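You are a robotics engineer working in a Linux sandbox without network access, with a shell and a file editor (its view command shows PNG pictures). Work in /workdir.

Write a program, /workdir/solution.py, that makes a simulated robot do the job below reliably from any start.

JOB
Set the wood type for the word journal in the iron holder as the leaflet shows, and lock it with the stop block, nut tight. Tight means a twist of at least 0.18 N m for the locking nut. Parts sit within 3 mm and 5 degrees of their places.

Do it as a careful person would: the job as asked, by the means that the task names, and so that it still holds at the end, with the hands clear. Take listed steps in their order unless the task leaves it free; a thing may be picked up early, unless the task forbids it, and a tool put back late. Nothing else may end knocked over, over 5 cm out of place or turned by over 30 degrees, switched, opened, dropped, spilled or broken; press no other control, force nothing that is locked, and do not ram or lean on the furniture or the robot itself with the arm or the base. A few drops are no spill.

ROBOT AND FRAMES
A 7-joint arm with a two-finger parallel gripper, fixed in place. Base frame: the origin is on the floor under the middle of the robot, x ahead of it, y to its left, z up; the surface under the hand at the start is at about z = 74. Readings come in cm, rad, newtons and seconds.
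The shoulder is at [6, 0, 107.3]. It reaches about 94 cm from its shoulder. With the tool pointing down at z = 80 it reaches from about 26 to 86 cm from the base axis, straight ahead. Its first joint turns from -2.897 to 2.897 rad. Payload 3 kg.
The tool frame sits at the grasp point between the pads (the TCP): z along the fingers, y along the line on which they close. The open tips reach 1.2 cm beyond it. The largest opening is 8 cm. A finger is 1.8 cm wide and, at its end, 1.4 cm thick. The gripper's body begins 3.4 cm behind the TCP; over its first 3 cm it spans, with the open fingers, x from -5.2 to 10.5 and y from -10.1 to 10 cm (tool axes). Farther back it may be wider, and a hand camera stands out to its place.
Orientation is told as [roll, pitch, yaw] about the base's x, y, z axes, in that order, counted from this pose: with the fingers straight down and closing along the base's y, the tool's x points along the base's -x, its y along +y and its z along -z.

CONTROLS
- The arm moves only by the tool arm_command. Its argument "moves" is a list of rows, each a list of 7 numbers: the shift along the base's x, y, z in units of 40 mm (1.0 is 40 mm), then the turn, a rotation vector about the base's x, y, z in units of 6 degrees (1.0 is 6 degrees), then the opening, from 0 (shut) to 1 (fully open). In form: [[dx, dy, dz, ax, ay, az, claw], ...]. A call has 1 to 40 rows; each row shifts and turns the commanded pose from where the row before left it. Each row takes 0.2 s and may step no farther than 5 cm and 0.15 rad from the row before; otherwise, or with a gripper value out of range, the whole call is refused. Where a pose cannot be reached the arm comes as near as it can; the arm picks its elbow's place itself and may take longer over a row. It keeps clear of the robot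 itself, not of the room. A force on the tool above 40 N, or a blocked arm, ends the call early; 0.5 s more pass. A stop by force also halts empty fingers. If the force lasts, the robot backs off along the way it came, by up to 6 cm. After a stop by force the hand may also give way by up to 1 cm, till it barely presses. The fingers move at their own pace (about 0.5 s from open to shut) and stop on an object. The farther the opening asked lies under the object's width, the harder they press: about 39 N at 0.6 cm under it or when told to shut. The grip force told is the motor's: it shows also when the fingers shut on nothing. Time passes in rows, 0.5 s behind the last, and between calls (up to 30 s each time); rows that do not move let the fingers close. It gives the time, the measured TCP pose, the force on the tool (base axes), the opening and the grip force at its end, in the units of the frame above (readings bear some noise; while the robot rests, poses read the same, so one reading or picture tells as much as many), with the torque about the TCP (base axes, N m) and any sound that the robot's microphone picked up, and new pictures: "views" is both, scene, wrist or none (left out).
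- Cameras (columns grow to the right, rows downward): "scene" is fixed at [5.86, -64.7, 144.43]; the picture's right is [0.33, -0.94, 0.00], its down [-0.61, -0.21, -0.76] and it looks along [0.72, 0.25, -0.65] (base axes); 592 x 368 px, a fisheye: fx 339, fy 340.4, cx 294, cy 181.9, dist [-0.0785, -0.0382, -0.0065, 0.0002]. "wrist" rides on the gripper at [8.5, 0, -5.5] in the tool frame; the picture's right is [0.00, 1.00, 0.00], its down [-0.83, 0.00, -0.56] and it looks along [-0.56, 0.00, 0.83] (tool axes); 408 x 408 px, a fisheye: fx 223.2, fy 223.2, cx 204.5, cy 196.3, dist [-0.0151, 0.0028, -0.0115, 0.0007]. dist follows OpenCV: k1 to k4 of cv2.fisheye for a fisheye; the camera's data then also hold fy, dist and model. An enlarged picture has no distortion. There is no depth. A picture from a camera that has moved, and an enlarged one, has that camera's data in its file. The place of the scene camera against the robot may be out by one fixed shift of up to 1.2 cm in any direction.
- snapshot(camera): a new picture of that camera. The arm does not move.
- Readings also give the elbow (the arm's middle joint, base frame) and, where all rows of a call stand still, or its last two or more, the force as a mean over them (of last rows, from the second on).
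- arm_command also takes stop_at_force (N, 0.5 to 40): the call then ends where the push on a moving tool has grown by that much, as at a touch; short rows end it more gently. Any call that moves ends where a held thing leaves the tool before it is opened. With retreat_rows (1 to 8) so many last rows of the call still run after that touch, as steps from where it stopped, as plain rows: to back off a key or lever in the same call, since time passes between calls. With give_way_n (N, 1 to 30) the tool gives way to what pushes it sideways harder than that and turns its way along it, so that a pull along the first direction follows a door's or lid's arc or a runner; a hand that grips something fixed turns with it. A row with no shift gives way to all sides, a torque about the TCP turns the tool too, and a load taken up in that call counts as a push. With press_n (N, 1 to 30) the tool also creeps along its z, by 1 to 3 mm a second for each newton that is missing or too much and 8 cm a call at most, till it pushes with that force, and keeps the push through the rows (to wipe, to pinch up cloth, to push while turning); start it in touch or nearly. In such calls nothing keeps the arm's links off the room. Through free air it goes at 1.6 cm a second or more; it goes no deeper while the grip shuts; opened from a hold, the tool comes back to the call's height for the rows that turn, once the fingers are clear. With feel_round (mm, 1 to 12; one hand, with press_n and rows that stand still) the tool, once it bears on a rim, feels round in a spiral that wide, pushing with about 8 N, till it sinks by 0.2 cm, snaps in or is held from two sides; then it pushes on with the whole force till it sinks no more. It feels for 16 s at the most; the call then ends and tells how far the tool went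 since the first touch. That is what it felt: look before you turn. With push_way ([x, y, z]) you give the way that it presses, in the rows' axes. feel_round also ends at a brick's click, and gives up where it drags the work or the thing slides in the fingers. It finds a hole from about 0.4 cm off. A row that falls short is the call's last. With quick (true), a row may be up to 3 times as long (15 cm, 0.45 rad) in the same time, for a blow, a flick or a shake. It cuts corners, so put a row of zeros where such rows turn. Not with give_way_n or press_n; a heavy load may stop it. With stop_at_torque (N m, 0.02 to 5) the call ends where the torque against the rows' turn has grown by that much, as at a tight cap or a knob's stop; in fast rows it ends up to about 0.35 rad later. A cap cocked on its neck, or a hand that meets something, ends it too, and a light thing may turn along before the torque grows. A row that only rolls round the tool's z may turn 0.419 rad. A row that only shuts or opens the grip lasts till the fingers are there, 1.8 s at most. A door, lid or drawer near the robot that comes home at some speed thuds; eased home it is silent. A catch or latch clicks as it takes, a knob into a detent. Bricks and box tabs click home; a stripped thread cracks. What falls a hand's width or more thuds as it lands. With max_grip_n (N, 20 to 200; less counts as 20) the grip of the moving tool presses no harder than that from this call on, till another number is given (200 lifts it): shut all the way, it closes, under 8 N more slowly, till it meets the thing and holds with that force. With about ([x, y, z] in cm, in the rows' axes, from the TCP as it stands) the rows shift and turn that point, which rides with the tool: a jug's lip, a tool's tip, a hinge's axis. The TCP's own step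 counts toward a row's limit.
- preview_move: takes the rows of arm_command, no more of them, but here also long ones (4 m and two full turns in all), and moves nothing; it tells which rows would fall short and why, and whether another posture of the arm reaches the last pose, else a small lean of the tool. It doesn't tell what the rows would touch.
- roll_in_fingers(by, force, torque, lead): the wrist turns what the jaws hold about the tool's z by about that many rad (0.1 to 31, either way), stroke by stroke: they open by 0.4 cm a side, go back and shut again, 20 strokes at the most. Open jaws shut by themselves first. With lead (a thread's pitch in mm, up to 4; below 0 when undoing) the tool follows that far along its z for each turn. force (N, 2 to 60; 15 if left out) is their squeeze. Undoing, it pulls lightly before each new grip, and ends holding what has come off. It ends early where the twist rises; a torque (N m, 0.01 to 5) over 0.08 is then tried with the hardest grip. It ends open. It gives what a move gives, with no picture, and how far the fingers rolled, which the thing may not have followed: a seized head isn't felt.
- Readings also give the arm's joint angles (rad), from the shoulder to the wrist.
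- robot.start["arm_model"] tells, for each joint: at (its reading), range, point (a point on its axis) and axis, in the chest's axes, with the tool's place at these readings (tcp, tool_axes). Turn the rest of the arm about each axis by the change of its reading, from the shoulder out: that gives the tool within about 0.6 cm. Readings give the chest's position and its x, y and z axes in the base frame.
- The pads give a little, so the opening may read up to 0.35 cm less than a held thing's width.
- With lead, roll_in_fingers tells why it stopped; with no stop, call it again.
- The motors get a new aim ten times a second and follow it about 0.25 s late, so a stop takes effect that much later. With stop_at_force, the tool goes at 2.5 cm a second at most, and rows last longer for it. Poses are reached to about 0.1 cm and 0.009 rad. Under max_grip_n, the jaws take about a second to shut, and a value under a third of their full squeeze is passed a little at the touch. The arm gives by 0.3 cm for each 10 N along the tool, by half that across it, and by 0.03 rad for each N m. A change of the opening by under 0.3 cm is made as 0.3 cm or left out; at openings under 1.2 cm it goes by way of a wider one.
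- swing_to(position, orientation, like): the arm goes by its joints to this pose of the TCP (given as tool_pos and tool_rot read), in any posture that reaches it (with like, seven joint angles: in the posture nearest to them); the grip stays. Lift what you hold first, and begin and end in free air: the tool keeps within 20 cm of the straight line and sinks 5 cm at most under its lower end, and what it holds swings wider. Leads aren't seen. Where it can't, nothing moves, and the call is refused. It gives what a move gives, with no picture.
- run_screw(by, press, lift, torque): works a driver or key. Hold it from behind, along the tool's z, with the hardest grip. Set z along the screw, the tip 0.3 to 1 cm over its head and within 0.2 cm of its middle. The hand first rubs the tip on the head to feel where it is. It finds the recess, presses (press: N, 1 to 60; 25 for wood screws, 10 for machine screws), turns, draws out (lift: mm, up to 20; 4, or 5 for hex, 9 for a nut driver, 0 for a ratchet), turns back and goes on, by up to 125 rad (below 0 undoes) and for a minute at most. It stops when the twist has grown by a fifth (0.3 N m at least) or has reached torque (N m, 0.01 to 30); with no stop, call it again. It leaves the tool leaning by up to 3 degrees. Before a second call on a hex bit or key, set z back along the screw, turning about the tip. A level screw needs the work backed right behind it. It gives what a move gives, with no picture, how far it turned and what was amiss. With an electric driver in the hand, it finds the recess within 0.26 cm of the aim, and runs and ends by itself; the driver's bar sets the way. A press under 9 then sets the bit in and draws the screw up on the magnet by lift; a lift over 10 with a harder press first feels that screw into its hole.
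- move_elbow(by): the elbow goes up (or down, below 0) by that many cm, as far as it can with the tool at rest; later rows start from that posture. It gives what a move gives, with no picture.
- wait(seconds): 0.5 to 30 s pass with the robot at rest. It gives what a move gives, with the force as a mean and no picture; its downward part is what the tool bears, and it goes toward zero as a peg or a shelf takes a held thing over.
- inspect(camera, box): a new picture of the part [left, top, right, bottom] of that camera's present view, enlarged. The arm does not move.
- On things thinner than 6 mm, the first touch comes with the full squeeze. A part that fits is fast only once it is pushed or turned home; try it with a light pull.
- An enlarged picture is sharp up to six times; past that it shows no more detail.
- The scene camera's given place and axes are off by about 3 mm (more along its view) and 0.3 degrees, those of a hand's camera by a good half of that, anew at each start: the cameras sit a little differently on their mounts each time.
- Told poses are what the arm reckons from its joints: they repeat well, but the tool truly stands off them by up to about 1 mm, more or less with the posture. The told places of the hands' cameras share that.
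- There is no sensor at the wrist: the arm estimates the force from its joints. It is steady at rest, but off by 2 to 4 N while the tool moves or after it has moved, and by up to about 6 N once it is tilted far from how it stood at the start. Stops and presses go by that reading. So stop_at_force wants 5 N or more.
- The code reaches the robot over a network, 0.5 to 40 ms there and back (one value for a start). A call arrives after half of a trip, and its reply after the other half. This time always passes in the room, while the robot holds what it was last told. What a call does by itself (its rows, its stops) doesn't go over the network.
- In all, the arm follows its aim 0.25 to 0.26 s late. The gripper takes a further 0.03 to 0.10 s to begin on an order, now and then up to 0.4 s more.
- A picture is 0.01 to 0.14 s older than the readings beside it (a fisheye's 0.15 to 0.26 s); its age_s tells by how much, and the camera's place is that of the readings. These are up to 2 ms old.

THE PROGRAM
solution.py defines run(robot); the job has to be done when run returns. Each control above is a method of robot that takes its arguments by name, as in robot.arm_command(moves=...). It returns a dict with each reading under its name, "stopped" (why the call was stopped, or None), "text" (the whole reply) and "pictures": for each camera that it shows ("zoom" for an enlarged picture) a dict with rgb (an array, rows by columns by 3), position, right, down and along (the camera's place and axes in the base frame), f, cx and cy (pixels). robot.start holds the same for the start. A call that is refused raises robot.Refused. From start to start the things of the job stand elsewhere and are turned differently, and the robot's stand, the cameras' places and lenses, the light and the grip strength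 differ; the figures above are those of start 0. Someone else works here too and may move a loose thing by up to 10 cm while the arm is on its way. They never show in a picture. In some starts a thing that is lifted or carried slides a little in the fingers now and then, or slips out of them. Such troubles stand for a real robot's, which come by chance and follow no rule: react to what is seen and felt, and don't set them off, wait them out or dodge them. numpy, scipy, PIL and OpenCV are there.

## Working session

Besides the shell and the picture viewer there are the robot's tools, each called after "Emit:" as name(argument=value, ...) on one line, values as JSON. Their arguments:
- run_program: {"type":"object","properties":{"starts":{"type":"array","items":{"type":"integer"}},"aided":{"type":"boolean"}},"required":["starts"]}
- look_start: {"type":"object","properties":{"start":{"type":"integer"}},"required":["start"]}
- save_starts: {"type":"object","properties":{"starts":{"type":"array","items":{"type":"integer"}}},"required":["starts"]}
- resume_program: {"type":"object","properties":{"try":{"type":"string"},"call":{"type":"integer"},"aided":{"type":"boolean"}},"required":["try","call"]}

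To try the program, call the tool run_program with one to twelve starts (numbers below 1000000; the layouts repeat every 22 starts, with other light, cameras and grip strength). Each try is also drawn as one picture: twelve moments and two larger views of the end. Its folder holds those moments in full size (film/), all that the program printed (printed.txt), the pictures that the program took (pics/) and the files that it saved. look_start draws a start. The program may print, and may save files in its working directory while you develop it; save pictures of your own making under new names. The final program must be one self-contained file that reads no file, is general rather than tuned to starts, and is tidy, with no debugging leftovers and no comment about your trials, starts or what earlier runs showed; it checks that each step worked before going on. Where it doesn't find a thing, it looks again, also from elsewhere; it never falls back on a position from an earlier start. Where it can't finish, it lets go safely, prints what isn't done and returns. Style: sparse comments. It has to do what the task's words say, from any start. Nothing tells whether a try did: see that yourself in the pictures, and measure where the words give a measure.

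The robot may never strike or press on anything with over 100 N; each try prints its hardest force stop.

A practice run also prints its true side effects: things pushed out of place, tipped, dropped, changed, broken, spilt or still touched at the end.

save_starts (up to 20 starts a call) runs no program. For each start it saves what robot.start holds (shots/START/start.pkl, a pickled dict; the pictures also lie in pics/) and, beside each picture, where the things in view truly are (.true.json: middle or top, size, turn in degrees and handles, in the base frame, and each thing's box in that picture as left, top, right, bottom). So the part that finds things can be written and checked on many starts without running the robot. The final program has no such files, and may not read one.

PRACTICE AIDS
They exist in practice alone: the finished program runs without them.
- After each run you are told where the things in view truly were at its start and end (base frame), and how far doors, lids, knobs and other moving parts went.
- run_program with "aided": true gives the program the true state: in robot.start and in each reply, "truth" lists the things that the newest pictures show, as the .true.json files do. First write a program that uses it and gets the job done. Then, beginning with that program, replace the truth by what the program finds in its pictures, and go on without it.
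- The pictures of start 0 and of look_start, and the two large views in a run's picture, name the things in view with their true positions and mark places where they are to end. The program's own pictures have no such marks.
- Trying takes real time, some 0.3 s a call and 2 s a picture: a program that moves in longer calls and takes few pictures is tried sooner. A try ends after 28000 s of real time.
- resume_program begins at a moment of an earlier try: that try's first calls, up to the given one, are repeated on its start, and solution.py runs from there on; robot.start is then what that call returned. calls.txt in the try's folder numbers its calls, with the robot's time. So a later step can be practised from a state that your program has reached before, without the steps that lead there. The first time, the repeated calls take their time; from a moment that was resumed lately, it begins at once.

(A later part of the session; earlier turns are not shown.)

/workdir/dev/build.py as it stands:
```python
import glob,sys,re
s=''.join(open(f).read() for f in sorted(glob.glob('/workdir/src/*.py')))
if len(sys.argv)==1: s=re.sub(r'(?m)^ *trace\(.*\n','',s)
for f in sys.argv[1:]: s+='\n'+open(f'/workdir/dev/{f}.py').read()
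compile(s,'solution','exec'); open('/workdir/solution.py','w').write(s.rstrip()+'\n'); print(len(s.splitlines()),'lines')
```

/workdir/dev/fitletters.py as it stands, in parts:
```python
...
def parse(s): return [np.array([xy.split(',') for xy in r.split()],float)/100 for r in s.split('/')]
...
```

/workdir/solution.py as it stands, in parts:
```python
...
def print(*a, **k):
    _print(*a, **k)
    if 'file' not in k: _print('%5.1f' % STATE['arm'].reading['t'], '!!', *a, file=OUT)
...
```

Emit:
run_program(starts=[5020,2202,5014,5019,5003,5008])

```text
start 5020: the program ran to its end; ended at 684 s after 389 calls; force stops 0; side effects: none; picture: runs/044_start5020/film.png
truly, at the start (base frame, cm): letter j block middle [80.7, -0.8, 75.2], turned -94.0 degrees; letter o block middle [57.5, 61.1, 76.1], turned 54.0 degrees; letter u block middle [65.8, -9.5, 75.2], turned -18.0 degrees; letter r block middle [71.9, 60.1, 76.1], turned -103.0 degrees; letter n block middle [74.8, 10.5, 76.1], turned -173.0 degrees; letter a block middle [54.9, 55.4, 76.1], turned -166.0 degrees; letter l block middle [79.5, 26.9, 75.2], turned -175.0 degrees; flower block middle [56.9, -3.4, 76.1], turned -148.0 degrees; stop block middle [70.2, 39.5, 75.9], turned 98.0 degrees; locking nut middle [75.8, 21.8, 75.6], turned -90.0 degrees; brown muslin middle [56.0, -23.3, 76.6], its own corners [[53.9, -23.8, 74.1], [57.5, -31.0, 74.8], [53.3, -17.5, 79.5], [59.1, -11.4, 74.1]], 13% lying open; letter e block middle [63.5, 8.5, 76.1], turned -90.0 degrees
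truly, at the end (base frame, cm): letter j block middle [62.5, 18.2, 77.3], turned -90.0 degrees; letter o block middle [62.5, 20.1, 77.3], turned 90.0 degrees; letter u block middle [62.5, 22.5, 77.3], turned -90.0 degrees; letter r block middle [62.5, 24.8, 77.3], turned -90.0 degrees; letter n block middle [62.5, 27.2, 77.3], turned -90.0 degrees; letter a block middle [62.5, 29.8, 77.3], turned -90.0 degrees; letter l block middle [62.5, 32.1, 77.3], turned -90.0 degrees; flower block middle [62.5, 34.4, 77.3], turned -90.0 degrees; stop block middle [62.5, 37.7, 77.1], turned 90.0 degrees; locking nut middle [62.5, 37.8, 78.8], turned -47.0 degrees; iron type holder middle [62.5, 28.5, 77.0], turned -90.0 degrees; letter t block middle [63.5, 48.5, 76.1], turned -90.0 degrees; blue project board middle [64.5, 28.5, 74.4], turned -90.0 degrees; type leaflet middle [91.5, 28.5, 87.3], turned -90.0 degrees; letter e block middle [63.5, 8.5, 76.1], turned -90.0 degrees
The type is set and locked.

start 2202: the program ran to its end; ended at 854 s after 543 calls; force stops 0; side effects: none; picture: runs/044_start2202/film.png
truly, at the start (base frame, cm): letter j block middle [66.1, -22.8, 76.1], turned -172.0 degrees; letter o block middle [65.3, 28.0, 76.1], turned -54.0 degrees; letter u block middle [68.6, -28.1, 76.1], turned 94.0 degrees; letter r block middle [81.4, 30.7, 75.2], turned 73.0 degrees; letter n block middle [74.1, -5.1, 76.1], turned 69.0 degrees; letter a block middle [64.7, 34.4, 76.1], turned -98.0 degrees; letter l block middle [70.8, 14.6, 76.1], turned -58.0 degrees; flower block middle [58.3, -28.8, 76.1], turned -2.0 degrees; stop block middle [77.9, 7.6, 75.5], turned 93.0 degrees; locking nut middle [75.3, 1.4, 75.6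], turned -91.0 degrees; letter e block middle [63.5, -16.5, 76.1], turned -90.0 degrees; iron type holder middle [62.5, 3.5, 77.0], turned -90.0 degrees; blue project board middle [64.5, 3.5, 74.4], turned -90.0 degrees
truly, at the end (base frame, cm): letter j block middle [62.5, -6.9, 77.3], turned -90.0 degrees; letter o block middle [62.5, -4.9, 77.3], turned -90.0 degrees; letter u block middle [62.5, -2.5, 77.3], turned -90.0 degrees; letter r block middle [62.5, -0.2, 77.3], turned -90.0 degrees; letter n block middle [62.5, 2.2, 77.3], turned -90.0 degrees; letter a block middle [62.5, 4.8, 77.3], turned -90.0 degrees; letter l block middle [62.5, 7.1, 77.3], turned -90.0 degrees; flower block middle [62.5, 9.4, 77.3], turned 90.0 degrees; stop block middle [62.5, 12.7, 77.1], turned 90.0 degrees; locking nut middle [62.5, 12.8, 78.8], turned -48.0 degrees; iron type holder middle [62.5, 3.5, 77.0], turned -90.0 degrees; letter t block middle [63.5, 23.5, 76.1], turned -90.0 degrees; blue project board middle [64.5, 3.5, 74.4], turned -90.0 degrees; type leaflet middle [90.9, 1.6, 87.3], turned -90.0 degrees; letter e block middle [63.5, -16.5, 76.1], turned -90.0 degrees
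While setting the L block: stopped in row 5: the held thing left the tool; the commanded pose is now the measured one.
While setting the L block: stopped in row 8: the held thing left the tool; the commanded pose is now the measured one.
While setting the L block: stopped in row 6: the held thing left the tool; the commanded pose is now the measured one.
While setting the nut: stopped in row 7: the held thing left the tool; the commanded pose is now the measured one.
The type is set and locked.

start 5014: the program ran to its end; ended at 748 s after 442 calls; force stops 0; side effects: none; picture: runs/044_start5014/film.png
truly, at the start (base frame, cm): letter j block middle [74.7, -19.2, 76.1], turned -151.0 degrees; letter o block middle [68.3, 49.5, 75.2], turned 160.0 degrees; letter u block middle [82.7, -16.5, 75.7], turned -152.0 degrees; letter r block middle [79.2, 48.4, 75.1], turned -118.0 degrees; letter n block middle [80.5, -8.8, 76.1], turned 19.0 degrees; letter a block middle [60.2, 44.5, 76.1], turned -60.0 degrees; letter l block middle [74.3, 13.3, 76.1], turned 46.0 degrees; flower block middle [55.7, -11.6, 75.7], turned -63.0 degrees; stop block middle [79.4, 23.7, 75.9], turned 93.0 degrees; locking nut middle [71.7, 29.0, 75.6], turned 100.0 degrees; letter e block middle [68.5, -6.5, 76.1], turned -90.0 degrees; iron type holder middle [67.5, 13.5, 77.0], turned -90.0 degrees; blue project board middle [69.5, 13.5, 74.4], turned -90.0 degrees
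truly, at the end (base frame, cm): letter j block middle [67.5, 3.1, 77.3], turned -90.0 degrees; letter o block middle [67.5, 5.1, 77.3], turned 90.0 degrees; letter u block middle [67.4, 7.5, 77.3], turned -90.0 degrees; letter r block middle [67.4, 9.8, 77.3], turned -90.0 degrees; letter n block middle [67.4, 12.2, 77.3], turned -90.0 degrees; letter a block middle [67.4, 14.8, 77.3], turned -90.0 degrees; letter l block middle [67.5, 17.1, 77.3], turned -90.0 degrees; flower block middle [67.4, 19.4, 77.3], turned -90.0 degrees; stop block middle [67.5, 22.8, 77.1], turned 90.0 degrees; locking nut middle [67.4, 22.8, 78.8], turned -60.0 degrees; iron type holder middle [67.5, 13.5, 77.0], turned -90.0 degrees; letter t block middle [68.5, 33.5, 76.1], turned -90.0 degrees; blue project board middle [69.5, 13.5, 74.4], turned -90.0 degrees; type leaflet middle [95.1, 11.1, 87.3], turned -91.0 degrees; letter e block middle [68.5, -6.5, 76.1], turned -90.0 degrees
While setting the nut: injected fault 3.
The type is set and locked.

start 5019: the program ran to its end; ended at 691 s after 410 calls; force stops 0; side effects: none; picture: runs/044_start5019/film.png
truly, at the start (base frame, cm): letter j block middle [68.2, 43.6, 76.1], turned -72.0 degrees; letter u block middle [70.3, 26.5, 75.2], turned -52.0 degrees; letter r block middle [24.8, 82.2, 76.1], turned -51.0 degrees; letter n block middle [67.5, 50.3, 75.2], turned -122.0 degrees; letter a block middle [22.1, 62.9, 76.1], turned -60.0 degrees; letter l block middle [37.3, 69.1, 76.1], turned -93.0 degrees; flower block middle [60.1, 24.1, 75.8], turned 70.0 degrees; stop block middle [41.8, 76.0, 75.0], turned -48.0 degrees; locking nut middle [49.9, 63.8, 75.6], turned -78.0 degrees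; letter e block middle [56.6, 40.3, 76.1], turned -45.0 degrees; brown muslin middle [73.8, 12.5, 76.6], its own corners [[72.6, 10.7, 74.1], [80.3, 8.1, 74.8], [67.7, 14.7, 79.5], [67.6, 23.2, 74.1]], 13% lying open
truly, at the end (base frame, cm): letter j block middle [49.1, 46.4, 77.3], turned -45.0 degrees; letter o block middle [47.7, 47.8, 77.3], turned -45.0 degrees; letter u block middle [46.0, 49.5, 77.3], turned -45.0 degrees; letter r block middle [44.3, 51.1, 77.3], turned -45.0 degrees; letter n block middle [42.7, 52.8, 77.3], turned -45.0 degrees; letter a block middle [40.8, 54.6, 77.3], turned -45.0 degrees; letter l block middle [39.2, 56.2, 77.3], turned -45.0 degrees; flower block middle [37.5, 57.9, 77.3], turned 135.0 degrees; stop block middle [35.2, 60.2, 77.1], turned 135.0 degrees; locking nut middle [35.1, 60.3, 78.8], turned -42.0 degrees; iron type holder middle [41.7, 53.7, 77.0], turned -45.0 degrees; letter t block middle [28.3, 68.6, 76.1], turned -45.0 degrees; blue project board middle [43.2, 55.1, 74.4], turned -45.0 degrees; type leaflet middle [62.2, 74.2, 87.3], turned -45.0 degrees
While setting the nut: injected fault 1.
The type is set and locked.

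start 5003: the program ran to its end; ended at 628 s after 382 calls; force stops 0; side effects: none; picture: runs/044_start5003/film.png
truly, at the start (base frame, cm): letter j block middle [67.9, -34.6, 76.1], turned -173.0 degrees; letter o block middle [60.2, 25.5, 76.1], turned 47.0 degrees; letter u block middle [62.4, -46.3, 75.2], turned 21.0 degrees; letter r block middle [72.5, 27.1, 75.9], turned 23.0 degrees; letter n block middle [74.6, -28.0, 76.1], turned 151.0 degrees; letter a block middle [65.6, 30.5, 75.2], turned 83.0 degrees; letter l block middle [69.4, 4.5, 76.1], turned 125.0 degrees; flower block middle [58.9, -35.4, 76.1], turned -40.0 degrees; stop block middle [69.9, -8.7, 75.9], turned -48.0 degrees
truly, at the end (base frame, cm): letter j block middle [62.5, -16.8, 77.3], turned -90.0 degrees; letter o block middle [62.5, -14.9, 77.3], turned 90.0 degrees; letter u block middle [62.5, -12.5, 77.3], turned -90.0 degrees; letter r block middle [62.5, -10.2, 77.3], turned -90.0 degrees; letter n block middle [62.4, -7.8, 77.3], turned -90.0 degrees; letter a block middle [62.4, -5.2, 77.3], turned -90.0 degrees; letter l block middle [62.5, -2.9, 77.3], turned -90.0 degrees; flower block middle [62.4, -0.5, 77.3], turned 90.0 degrees; stop block middle [62.4, 2.8, 77.1], turned -90.0 degrees; locking nut middle [62.4, 2.8, 78.8], turned -138.0 degrees; iron type holder middle [62.5, -6.5, 77.0], turned -90.0 degrees; letter t block middle [63.5, 13.5, 76.1], turned -90.0 degrees; blue project board middle [64.5, -6.5, 74.4], turned -90.0 degrees; type leaflet middle [90.5, -8.7, 87.3], turned -92.0 degrees; letter e block middle [63.5, -26.5, 76.1], turned -90.0 degrees
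While setting the nut: injected fault 3.
The type is set and locked.

start 5008: the program ran to its end; ended at 721 s after 443 calls; force stops 0; side effects: none; picture: runs/044_start5008/film.png
truly, at the start (base frame, cm): letter j block middle [77.4, 23.6, 76.1], turned 63.0 degrees; letter o block middle [35.6, 61.1, 76.1], turned -90.0 degrees; letter u block middle [74.7, 32.0, 76.1], turned -39.0 degrees; letter r block middle [45.3, 68.9, 76.1], turned 87.0 degrees; letter n block middle [70.2, 46.3, 75.8], turned -176.0 degrees; letter a block middle [28.2, 57.9, 76.1], turned -15.0 degrees; letter l block middle [61.1, 42.3, 76.1], turned -135.0 degrees; flower block middle [73.7, 16.4, 75.8], turned -147.0 degrees; stop block middle [57.3, 54.2, 75.9], turned 145.0 degrees; locking nut middle [51.8, 56.8, 75.6], turned 23.0 degrees
truly, at the end (base frame, cm): letter j block middle [59.7, 35.8, 77.3], turned -45.0 degrees; letter o block middle [58.3, 37.2, 77.3], turned -45.0 degrees; letter u block middle [56.6, 38.9, 77.3], turned -45.0 degrees; letter r block middle [54.9, 40.6, 77.3], turned -45.0 degrees; letter n block middle [53.3, 42.3, 77.3], turned -45.0 degrees; letter a block middle [51.4, 44.1, 77.3], turned -45.0 degrees; letter l block middle [49.8, 45.7, 77.3], turned -45.0 degrees; flower block middle [48.2, 47.4, 77.3], turned -45.0 degrees; stop block middle [45.8, 49.7, 77.1], turned 135.0 degrees; locking nut middle [45.8, 49.7, 78.8], turned 27.0 degrees; iron type holder middle [52.4, 43.1, 77.0], turned -45.0 degrees; letter t block middle [38.9, 58.0, 76.1], turned -45.0 degrees; blue project board middle [53.8, 44.5, 74.4], turned -45.0 degrees; type leaflet middle [72.3, 63.6, 87.3], turned -44.0 degrees
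While setting the stop block: the fingers did not get it.
While setting the nut: injected fault 3.
The type is set and locked.
```

```bash
cd /workdir; for d in $(ls -d runs/044_*); do echo == $d; sed -n '/rolled/,$p' $d/trace.txt | grep "rolled\|!!\|seated nut\|examined\|gripped" | cut -c1-72; done; grep centred runs/044_start5020/trace.txt | cut -c1-150
```

```text
== runs/044_start2202
735.1 rolled 0.2 20 79.98 19.37 7 3.77 2.05 None
811.4 rolled 0.2 19.58 79.84 18.26 8 3.77 1.27 the twist at the wrist ro
831.1 rolled 0.27 0.6 79.89 0.59 2 3.8 -0.19 None
847.1 rolled 0.2 0.6 79.89 0.04 2 3.75 -0.78 the twist at the wrist rose
852.5 seated nut 0.87 [0.04,-0.08,-0.0] [0.0,-0.0,0.28]
854.0 !! The type is set and locked.
== runs/044_start5003
478.4 rolled 0.2 20 80.14 19.55 7 3.74 2.05 None
552.7 rolled 0.2 19.41 79.96 18.26 8 3.78 1.03 the twist at the wrist ro
572.1 rolled 0.27 0.6 79.8 0.31 2 3.98 -0.26 the twist at the wrist rose
573.0 !! While setting the nut: injected fault 3.
587.2 examined nut 0.83 0.85 2.92 [62.51,2.81,78.73]
595.6 gripped 2.42 22.0 2.56 [-0.08,-0.01,-0.01] [-3.1,2.0,3.8]
605.7 rolled 0.2 2.5 79.69 0.02 2 3.82 -0.85 the twist at the wrist rose
621.1 rolled 0.27 0.6 79.82 0.04 2 3.78 -0.93 the twist at the wrist ros
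626.2 seated nut 0.87 [-0.03,-0.14,-0.0] [-0.0,0.0,0.57]
627.8 !! The type is set and locked.
== runs/044_start5008
565.5 rolled 0.2 20 79.77 19.37 7 3.78 2.08 None
641.0 rolled 0.2 19.58 79.72 18.26 8 3.78 1.41 the twist at the wrist ro
659.7 rolled 0.27 0.6 79.77 0.04 2 3.78 -0.58 the twist at the wrist ros
660.6 !! While setting the nut: injected fault 3.
676.6 examined nut 0.82 0.86 4.14 [45.93,49.93,78.72]
685.5 gripped 2.54 21.1 2.56 [-0.11,-0.13,-0.0] [-4.0,-2.5,3.6]
697.6 rolled 0.2 2.5 79.75 0.38 2 3.97 -0.66 the twist at the wrist rose
713.8 rolled 0.27 0.6 79.84 0.33 2 3.97 -0.61 the twist at the wrist ros
719.7 seated nut 0.84 [0.08,0.03,-0.0] [0.0,-0.0,-0.31]
721.3 !! The type is set and locked.
== runs/044_start5014
594.9 rolled 0.2 20 80.05 19.2 7 3.76 2.01 None
664.0 rolled 0.2 19.76 79.84 18.68 7 3.88 2.02 None
687.2 rolled 0.2 2.5 79.76 2.06 3 3.78 0.85 the twist at the wrist rose 
688.1 !! While setting the nut: injected fault 3.
703.4 examined nut 0.8 0.76 0.0 [67.37,22.68,78.85]
712.3 gripped 2.51 31.3 2.56 [0.0,-0.06,0.07] [1.0,0.9,-0.1]
723.7 rolled 0.2 2.5 79.88 0.21 2 3.97 -0.5 the twist at the wrist rose 
740.2 rolled 0.27 0.6 79.82 0.33 2 3.95 -0.49 the twist at the wrist ros
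746.1 seated nut 0.85 [0.07,-0.11,-0.0] [-0.0,-0.0,0.04]
747.7 !! The type is set and locked.
== runs/044_start5019
549.9 rolled 0.2 20 80.03 19.2 7 3.76 2.07 None
550.8 !! While setting the nut: injected fault 1.
570.2 examined nut 0.82 0.87 1.9 [35.11,60.24,79.07]
579.5 gripped 2.33 41.1 2.56 [0.04,-0.03,0.06] [0.1,0.5,1.6]
629.1 rolled 0.2 13.91 79.8 13.91 6 3.76 0.48 None
642.4 rolled 0.2 2.5 79.8 2.5 2 3.76 1.39 None
665.8 rolled 0.2 2.5 79.82 2.06 3 3.76 0.72 the twist at the wrist rose 
683.8 rolled 0.27 0.6 79.82 0.16 2 3.85 -0.63 the twist at the wrist ros
689.8 seated nut 0.85 [0.02,-0.14,0.0] [-0.0,0.0,0.56]
691.4 !! The type is set and locked.
== runs/044_start5020
561.9 rolled 0.2 20 80.07 18.85 7 3.77 2.03 None
632.4 rolled 0.2 20 79.9 18.68 7 3.77 1.95 None
657.4 rolled 0.2 2.5 79.79 1.47 2 3.92 0.3 the twist at the wrist rose t
675.8 rolled 0.27 0.6 79.88 0.33 2 3.94 -0.4 the twist at the wrist rose
682.1 seated nut 0.84 [0.06,0.0,-0.0] [-0.0,-0.0,-0.12]
683.7 !! The type is set and locked.
569.7 centred 0.32 [0.01,-0.08,0.28] None [0.34,0.79,0.28,1.66,-0.3,0.74,-0.69]
640.0 centred 0.02 [0.0,0.02,-0.01] None [0.32,0.8,0.31,1.66,-0.33,0.73,-0.65]
662.2 centred -0.0 [-0.02,-0.04,0.09] None [0.28,0.81,0.35,1.65,-0.37,0.75,-0.85]
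679.6 centred -0.02 [0.01,0.01,-0.02] None [0.27,0.82,0.36,1.65,-0.39,0.76,-0.93]
```

```bash
cd /workdir && python3 dev/build.py && wc -l solution.py && grep -n -i "trace\|inject\|debug" solution.py; awk 'length>120' solution.py; python3 -m pyflakes solution.py 2>&1 | head; python3 -c "import ast;ast.parse(open('solution.py').read());print('ok')"; grep -n "open(\|np.load\|pickle\|imread\|imwrite\|\.save" solution.py; grep -n "truth" solution.py
```

```text
1781 lines
1781 solution.py
python3.13: No module named pyflakes
ok
```

```bash
cd /workdir && sed -n 1,420p solution.py
```

```text
"""Sets the word JOURNAL and the flower in the type holder, and locks them with the stop block and the nut."""
import contextlib
import itertools

import cv2
import numpy as np
from scipy.spatial.transform import Rotation

# Lengths are in cm, angles in rad.
X, Y, Z = np.eye(3)
DEG = np.pi / 180


def unit(v):
    return v / np.maximum(np.linalg.norm(v, axis=-1, keepdims=True), 1e-9)


def turn(vector):
    return cv2.Rodrigues(np.asarray(vector, float))[0]


def turn_vector(matrix):
    return Rotation.from_matrix(matrix).as_rotvec()


def angle_between(a, b):
    return float(np.arccos(np.clip(unit(a) @ unit(b), -1, 1)))


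def heading(v):
    return float(np.arctan2(v[1], v[0]))


def wrap(angle):
    return (angle + np.pi) % (2 * np.pi) - np.pi


class Pose:
    def __init__(self, p=(0, 0, 0), R=np.eye(3)):
        self.p, self.R = np.array(p, float), R

    def __call__(self, points):
        return np.asarray(points, float) @ self.R.T + self.p

    def __matmul__(self, other):
        return Pose(self(other.p), self.R @ other.R)

    def local(self, points):
        return (np.asarray(points, float) - self.p) @ self.R

    def inverse(self):
        return Pose(-self.p @ self.R, self.R.T)

    def moved(self, shift=(0, 0, 0), spin=(0, 0, 0)):
        return Pose(self.p + shift, turn(spin) @ self.R)


class Box:
    def __init__(self, pose, half):
        self.pose, self.half = pose, np.array(half, float)

    def at(self, pose):
        return Box(pose @ self.pose, self.half)

    def distance(self, points):
        """Below 0 inside."""
        d = np.abs(self.pose.local(points)) - self.half
        return np.linalg.norm(np.maximum(d, 0), axis=-1) + np.minimum(d.max(-1), 0)

    def hides(self, points, eye):
        start, way = self.pose.local(points), (eye - points) @ self.pose.R + 1e-9
        a, b = (-self.half - start) / way, (self.half - start) / way
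        return np.maximum(np.minimum(a, b).max(-1), 0) < np.minimum(np.maximum(a, b).min(-1), 1)

    def surface(self, step):
        grid = np.array(list(itertools.product(*(np.linspace(-1, 1, 2 + int(2 * h / step)) for h in self.half))))
        return self.pose(grid[np.abs(grid).max(1) == 1] * self.half)


def box(*limits):
    low, high = np.sort(np.reshape(limits, (3, 2))).T
    return Box(Pose((low + high) / 2), (high - low) / 2)


# ---------------------------------------------------------------- pictures

class View:
    """A picture and its camera; mount corrects the camera's told place, gain its colour cast."""

    def __init__(self, picture, mount=Pose(), gain=1.0, covers=()):
        axes = np.column_stack([picture[k] for k in ('right', 'down', 'along')])
        self.told = Pose(picture['position'], Rotation.from_matrix(axes).as_matrix())
        self.camera = self.told @ mount
        self.f = np.array([picture['f'], picture.get('fy', picture['f'])], float)
        self.centre = np.array([picture['cx'], picture['cy']], float)
        self.dist = np.array(picture['dist'], float) if picture.get('model') == 'fisheye' else None
        self.rgb = picture['rgb']
        self.shape = self.rgb.shape[:2]
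        self.smooth = cv2.GaussianBlur((self.rgb * gain).astype(np.float32), (0, 0), 1.0)
        hidden = np.zeros(self.shape, np.uint8)
        for shape, pose in covers:
            hidden |= shape.paint(self.shape, pose, self.project, self.camera.p)
        self.hidden = cv2.dilate(hidden, np.ones((5, 5), np.uint8))

    def project(self, points, camera=None):
        c = (camera or self.camera).local(points)
        if self.dist is None:
            return c[..., :2] / np.maximum(c[..., 2:], 1e-3) * self.f + self.centre
        off_axis = np.arctan2(np.hypot(c[..., 0], c[..., 1]), c[..., 2])
        a = np.minimum(off_axis, 1.2)
        radius = off_axis * (1 + sum(k * a ** (2 * i + 2) for i, k in enumerate(self.dist)))
        return unit(c[..., :2]) * radius[..., None] * self.f + self.centre

    def rays(self, pixels):
        d = (np.asarray(pixels, float) - self.centre) / self.f
        if self.dist is not None:
            radius = np.linalg.norm(d, axis=-1, keepdims=True)
            a = radius
            for _ in range(5):
                a = radius / (1 + sum(k * a ** (2 * i + 2) for i, k in enumerate(self.dist)))
            d = unit(d) * np.tan(np.minimum(a, 1.5))
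        return unit(np.concatenate([d, np.ones_like(d[..., :1])], -1)) @ self.camera.R.T

    def on_level(self, pixels, z):
        d = self.rays(pixels)
        return self.camera.p + d * (z - self.camera.p[2]) / np.minimum(d[..., 2:], -1e-3)

    def scale(self, point):
        """Pixels to the cm at that point."""
        return self.f[0] / max(self.camera.local(point)[2], 1.0)

    def inside(self, pixels, border=2):
        return ((pixels >= border) & (pixels < np.array(self.shape[::-1]) - 1 - border)).all(-1)

    def sample(self, pixels):
        return sample(self.smooth, pixels)


def sample(image, pixels, mode=cv2.INTER_LINEAR):
    at = np.ascontiguousarray(pixels, np.float32).reshape(len(pixels), -1, 2)
    values = cv2.remap(image, at, None, mode, borderMode=cv2.BORDER_REPLICATE)
    return values.reshape(pixels.shape[:-1] + image.shape[2:])


def warmth(rgb):
    return (rgb[..., 0] - rgb[..., 2]) / (rgb[..., 0] + rgb[..., 2] + 16)


def redness(rgb):
    return (rgb[..., 0] - rgb[..., 1]) / (rgb[..., 0] + rgb[..., 1] + 16)


def yellowness(rgb):
    return (rgb[..., 1] - rgb[..., 2]) / (rgb[..., 1] + rgb[..., 2] + 16)


def brightness(rgb):
    return (rgb[..., 0] + rgb[..., 1]) / 2


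def ramp(value, low, high):
    return np.clip((value - low) / (high - low), 0, 1)


def disc(diameter):
    n = int(diameter) // 2 * 2 + 1
    return cv2.getStructuringElement(cv2.MORPH_ELLIPSE, (n, n))


# ---------------------------------------------------------------- shapes of the things

WOOD, INK, BRASS, METAL, RED, BLUE, IRON = range(1, 8)
FAR_OUT = 4000


def rectangle(x0, x1, y0, y1):
    return np.array([[x0, y0], [x1, y0], [x1, y1], [x0, y1]], float)


def circle(radius, x=0.0, sides=20):
    a = np.arange(sides) * 2 * np.pi / sides
    return np.column_stack([x + radius * np.cos(a), radius * np.sin(a)])


class Prism:
    """Rings (outer ones anticlockwise) drawn out from z0 to z1."""

    def __init__(self, stuff, rings, z0, z1, step=0.2):
        self.stuff, self.z0, self.z1 = stuff, z0, z1
        self.convex = len(rings) == 1 and cv2.isContourConvex(rings[0].astype(np.float32))
        self.splits = np.cumsum([len(r) for r in rings])[:-1]
        flat = np.vstack(rings)
        self.corners = np.array([np.column_stack([flat, np.full(len(flat), z)]) for z in (z0, z1)])
        marks = []
        for ring in rings:
            ring = np.column_stack([ring, np.zeros(len(ring))])
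            sides = np.roll(ring, -1, 0) - ring
            normals = np.cross(unit(sides), Z)
            for i, (start, side, normal) in enumerate(zip(ring, sides, normals)):
                n = max(1, round(np.linalg.norm(side) / step))
                for s, (z, cap) in itertools.product((np.arange(n) + 0.5) / n, ((z0, -Z), (z1, Z))):
                    marks.append((start + s * side + z * Z, unit(side), cap, normal))
                n = int((z1 - z0) / step) if self.convex else 0
                for s in (np.arange(n) + 0.5) / max(n, 1):
                    marks.append((start + (z0 + s * (z1 - z0)) * Z, Z, normals[i - 1], normal))
        self.points, self.tangents, self.face_a, self.face_b = np.array(marks).transpose(1, 0, 2)

    def paint(self, image, to_pixels, value):
        corners = to_pixels(self.corners)
        if self.convex:
            # Where it runs out past the camera, the points along its edges stand in for its corners.
            points = corners.reshape(-1, 2) if np.abs(corners).max() < FAR_OUT else to_pixels(self.points)
            points = np.round(points[np.abs(points).max(1) < FAR_OUT] * 16).astype(np.int32)
            if len(points):
                cv2.fillConvexPoly(image, cv2.convexHull(points), value, shift=4)
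            return
        low, high = np.round(np.clip(corners, -FAR_OUT, FAR_OUT) * 16).astype(np.int32)
        for s in np.linspace(0, 1, 2 + min(int(np.abs(high - low).max()) // 32, 8)):
            level = (low + s * (high - low)).astype(np.int32)
            cv2.fillPoly(image, np.split(level, self.splits), value, shift=4)


class Shape:
    """Prisms stacked along z."""

    def __init__(self, prisms):
        self.prisms = prisms
        self.stuffs = np.array([0] + [p.stuff for p in prisms], np.uint8)
        self.corners = np.vstack([p.corners.reshape(-1, 3) for p in prisms])

    def paint(self, size, pose, project, eye):
        """A picture of which prism, counted from 1, shows where."""
        image, height = np.zeros(size, np.uint8), pose.local(eye)[2]
        far_first = sorted(enumerate(self.prisms, 1), key=lambda p: -max(p[1].z0 - height, height - p[1].z1, 0))
        for number, prism in far_first:
            prism.paint(image, lambda c: project(pose(c)), number)
        return image

    def edges(self, pose, view, boxes=()):
        """Visible edge points (own frame), their outward normals in the picture and their sorts (0: a crease)."""
        labels = self.paint(view.shape, pose, view.project, view.camera.p)
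        eye, found = pose.local(view.camera.p), []
        for number, prism in enumerate(self.prisms, 1):
            look = unit(eye - prism.points)
            a, b = (prism.face_a * look).sum(1), (prism.face_b * look).sum(1)
            outline = a * b < 0
            crease = (np.minimum(a, b) > 0.15) & ((prism.face_a * prism.face_b).sum(1) < 0.5)
            keep = outline | (crease & (prism.stuff != INK))
            if not keep.any():
                continue
            points, outline = prism.points[keep], outline[keep]
            at = view.project(pose(points))
            along = view.project(pose(points + 0.01 * prism.tangents[keep])) - at
            normals = unit(along[:, ::-1] * [1, -1])
            outward = view.project(pose(points + 0.01 * (prism.face_a + prism.face_b)[keep])) - at
            normals *= np.where((normals * outward).sum(1, keepdims=True) < 0, -1, 1)
            inner, outer = (sample(labels, at + s * normals, cv2.INTER_NEAREST) for s in (-2.5, 2.5))
            seen = (inner == number) & (self.stuffs[outer] != INK) & ((outer != number) == outline)
            seen &= view.inside(at, 4) & (sample(view.hidden, at, cv2.INTER_NEAREST) == 0)
            for other in boxes:
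                seen &= ~other.hides(pose(points), view.camera.p)
            sorts = np.where(self.stuffs[outer] != prism.stuff, prism.stuff, 0)
            found.append((points[seen], normals[seen], sorts[seen]))
        return [np.concatenate(part) for part in zip(*found)] if found else ([], [], [])


# Width of each block, and the outline of its mirrored letter as x,y in tenths of a mm.
LETTERS = {
    'J': (1.51, '-65,93 -48,93 -48,-75 -39,-103 -20,-123 12,-130 45,-126 66,-114 66,-43 32,-43 32,-65 28,-79 13,-85 '
                '-2,-78 -7,-65 -7,93 17,93 17,129 -65,129'),
    'O': (2.36, '88,0 84,45 73,80 55,107 31,123 0,130 -31,123 -55,107 -73,80 -84,45 -88,0 -84,-45 -73,-80 -55,-107 '
                '-31,-123 0,-130 31,-123 55,-107 73,-80 84,-45 / 44,-38 35,-66 21,-83 0,-88 -21,-83 -35,-66 -44,-38 '
                '-48,0 -44,38 -35,66 -21,83 0,88 21,83 35,66 44,38 48,0'),
    'U': (2.47, '-94,93 -76,93 -76,-62 -67,-98 -40,-122 0,-130 40,-122 67,-98 76,-62 76,93 94,93 94,129 18,129 18,93 '
                '37,93 37,-55 25,-79 0,-86 -25,-79 -37,-55 -37,93 -18,93 -18,129 -94,129'),
    'R': (2.21, '-5,129 -39,122 -65,98 -72,58 -64,17 -42,-10 -73,-92 -90,-92 -90,-129 -13,-129 -13,-92 -30,-92 -2,-29 '
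                '32,-29 32,-92 12,-92 12,-129 90,-129 90,-92 72,-92 72,93 90,93 90,129 / 32,88 32,12 -3,12 -23,25 '
                '-30,50 -24,78 -4,88'),
    'N': (2.57, '-99,93 -83,93 -83,-129 -42,-129 41,33 41,-93 23,-93 23,-129 99,-129 99,-93 83,-93 83,93 99,93 99,129 '
                '42,129 -41,-33 -41,93 -23,93 -23,129 -99,129'),
    'A': (2.67, '-83,-92 -100,-92 -100,-129 -20,-129 -20,-92 -39,-92 -30,-61 34,-61 42,-92 27,-92 27,-129 100,-129 '
                '100,-92 84,-92 33,93 50,93 50,129 -21,129 / 3,67 26,-21 -24,-21'),
    'L': (1.90, '-5,93 14,93 14,-86 -39,-86 -39,-48 -74,-48 -74,-129 73,-129 73,-93 55,-93 55,93 73,93 73,129 -5,129'),
    'E': (1.80, '-69,58 -34,58 -34,87 16,87 16,22 -54,22 -54,-20 16,-20 16,-87 -40,-87 -40,-57 -73,-57 -73,-129 '
                '73,-129 73,-93 56,-93 56,93 73,93 73,129 -69,129'),
    'T': (2.09, '-80,56 -47,56 -47,89 -20,89 -20,-93 -43,-93 -43,-129 43,-129 43,-93 20,-93 20,89 47,89 47,56 80,56 '
                '80,129 -80,129'),
}
ROW = ['J', 'O', 'U', 'R', 'N', 'A', 'L', 'flower']
STEPS = ROW + ['stop', 'nut']
TITLES = {name: f'the {name}' + ' block' * (name != 'nut') for name in STEPS}


class Kind:
    """A loose thing. Its own frame, at its middle, is the holder's once it is set."""

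    def __init__(self, name, half, prisms, two_way=False):
        self.name, self.half, self.shape, self.two_way = name, np.array(half), Shape(prisms), two_way

    def depth(self, R):
        """How far it reaches below its middle."""
        return -(self.shape.corners @ R[2]).min()

    def tilt(self, R):
        """How far its face is turned from up; the stop block has two."""
        return float(np.arccos(np.clip(abs(R[2, 2]) if self.name == 'stop' else R[2, 2], -1, 1)))

    def wobble(self, R):
        """How far it is from lying flat on some side."""
        if self.name == 'nut':
            return abs((self.tilt(R) + np.pi / 4) % (np.pi / 2) - np.pi / 4)
        return float(np.arccos(min(np.abs(R[2]).max(), 1)))


def type_block(name, width, rings):
    side = width / 2 - 0.015
    return Kind(name, (width / 2, 1.7, 1.15), [Prism(WOOD, [rectangle(-side, side, -1.685, 1.685)], -1.15, 0.83),
                                               Prism(INK, rings, 0.83, 1.16, 0.15)], name in ('O', 'flower'))


def flower_rings():
    a = np.arange(48) * np.pi / 24
    return [(0.87 + 0.44 * np.abs(np.cos(4 * a)))[:, None] * circle(1, sides=48), circle(0.28, sides=8)[::-1]]


def bore(radius, z):
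    return [Prism(INK, [circle(radius, sides=16)], low, low + 0.005) for low in (z, -z - 0.005)]


KINDS = {name: type_block(name, width, [np.array([xy.split(',') for xy in ring.split()], float) / 100
                                        for ring in outline.split('/')])
         for name, (width, outline) in LETTERS.items()}
KINDS['flower'] = type_block('flower', 2.8, flower_rings())
TYPES = list(KINDS.values())
KINDS['stop'] = Kind('stop', (1.8, 1.7, 1.0),
                     [Prism(METAL, [rectangle(-1.785, 1.785, -1.685, 1.685)], -1, 1), *bore(0.37, 1.0)], True)
KINDS['nut'] = Kind('nut', (1.3, 1.3, 0.75),
                    [Prism(BRASS, [circle(1.28, sides=48)], -0.25, 0.75),
                     Prism(BRASS, [circle(0.7, sides=28)], -0.75, -0.25), *bore(0.32, 0.75)], True)

# The holder's frame lies on the board under its middle, x toward the red end.
BED, RAIL_TOP, RED_TOP, STUD_TOP, RED_FACE, STUD_X = 1.2, 2.1, 2.63, 4.2, 11.08, -9.28
HOLDER = Shape([Prism(IRON, [rectangle(-12.55, 12.55, -3.18, 3.18)], 0, BED - 0.15, 0.4),
                Prism(BRASS, [rectangle(-RED_FACE, RED_FACE, 1.8, 2.21)], BED, RAIL_TOP, 0.3),
                Prism(BRASS, [rectangle(-RED_FACE, RED_FACE, -2.21, -1.8)], BED, RAIL_TOP, 0.3),
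                Prism(RED, [rectangle(RED_FACE, 12.06, -2.21, 2.21)], BED, RED_TOP, 0.15)])
RAILS = Shape(HOLDER.prisms[1:])
HOLDER_BOXES = [box(-12.6, 12.6, -3.2, 3.2, 0, BED), box(RED_FACE, 12.06, -2.21, 2.21, BED, RED_TOP),
                box(STUD_X - 0.3, STUD_X + 0.3, -0.3, 0.3, BED, STUD_TOP),
                *(box(-RED_FACE, RED_FACE, 1.8 * s, 2.21 * s, BED, RAIL_TOP) for s in (1, -1))]
TABLE, BOARD_HALF, BOARD_HEIGHT, LEAFLET_SIZE = 74.0, np.array([33.0, 12.0]), 0.9, (42.0, 28.5)
BOARD = Shape([Prism(BLUE, [rectangle(-33, 33, -12, 12)], -0.01, 0, 1.0)])


def seat(name):
    """Where a part belongs, in the holder's frame."""
    if name in ROW:
        x = RED_FACE - sum(2 * KINDS[n].half[0] for n in ROW[:ROW.index(name)]) - KINDS[name].half[0]
        return Pose((x, 0, BED + KINDS[name].half[2]))
    return Pose((STUD_X, 0, BED + KINDS[name].half[2] + (2 * KINDS['stop'].half[2] if name == 'nut' else 0)))


CAMERA = Pose((8.5, 0, -5.5), np.array([[0, 1, 0], [-0.8268, 0, -0.5625], [-0.5625, 0, 0.8268]]).T)
FINGER = Shape([Prism(IRON, [np.array([[0, 1.25], [0, -3.4], [3.0, -3.4], [1.6, 1.25]])], -1.05, 1.05)])
PALM = Shape([Prism(IRON, [rectangle(-2.3, 2.3, -10.2, 10.2)], -5.0, -3.4)])


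def hand_covers(tool, opening):
    """The hand's parts that hide things from its camera."""
    return [(PALM, tool)] + [(FINGER, tool @ Pose(s * opening / 2 * Y, np.column_stack([s * Y, Z, s * X])))
                             for s in (1, -1)]


# ---------------------------------------------------------------- fitting shapes to edges

def find_edges(view, pixels, normals, sorts, reach):
    """How far along each normal the picture's edge lies, and how clear it is (0 to 1)."""
    steps = np.arange(-int(reach) - 3, int(reach) + 4)
    line = pixels[:, None] + normals[:, None] * steps[:, None]
    beside = normals[:, None, ::-1] * [1.5, -1.5]
    rgb = (view.sample(line) + view.sample(line + beside) + view.sample(line - beside)) / 3
    inner, outer = rgb[:, :-4], rgb[:, 4:]
    level = brightness(inner + outer) / 2 + 15
    change = np.abs(outer - inner).max(-1) / level / 0.08
    cooler = (warmth(inner) - warmth(outer)) / 0.08
    lighter = (brightness(outer) - brightness(inner)) / level / 0.25
    less_red = (redness(inner) - redness(outer)) / 0.08
    sorts = sorts[:, None]
    response = np.select([(sorts == WOOD) | (sorts == BRASS), sorts == BLUE, sorts == INK, sorts == RED],
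                         [cooler, -cooler, lighter, less_red], change)
    middle = response[:, 1:-1]
    merit = np.sqrt(np.clip(middle, 0, 3)) * np.exp(-0.7 * (steps[3:-3] / reach) ** 2)
    merit *= (middle >= response[:, :-2]) & (middle > response[:, 2:])
    row, peak = np.arange(len(pixels))[:, None], merit.argmax(1)[:, None] + 1
    # Colour ratios shift an edge toward its darker side, so it is placed by the plain colour step.
    near = np.clip(peak + np.arange(-2, 3), 0, response.shape[1] - 1)
    jump = (outer - inner)[row, near]
    jump = np.maximum((jump * jump[:, 2:3]).sum(-1), 0)
    jump = np.maximum(jump - 0.5 * jump.max(1, keepdims=True), 1e-6)
    offset = (jump * steps[near + 2]).sum(1) / jump.sum(1)
    return offset, ramp(response[row, peak][:, 0], 0.25, 0.8) * (merit.max(1) > 0)


def fit_edges(views, edges, place, start, spread, reaches):
    """Adjusts parameters till the edges lie on those of the pictures.

    edges(x, view) gives what Shape.edges gives; place(x, view) the thing's pose and the camera's.
    Returns the parameters and, for each edge point, its sort and how well it is borne out.
    """
    x, spread = np.array(start, float), np.array(spread, float)

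    def pixels(x, view, points):
        pose, camera = place(x, view)
        return view.project(pose(points), camera)

    support = np.zeros((2, 0))
    for reach in reaches:
        rows, offsets, weights, sorts = [], [], [], []
        for view in views:
            points, normals, sort = edges(x, view)
```

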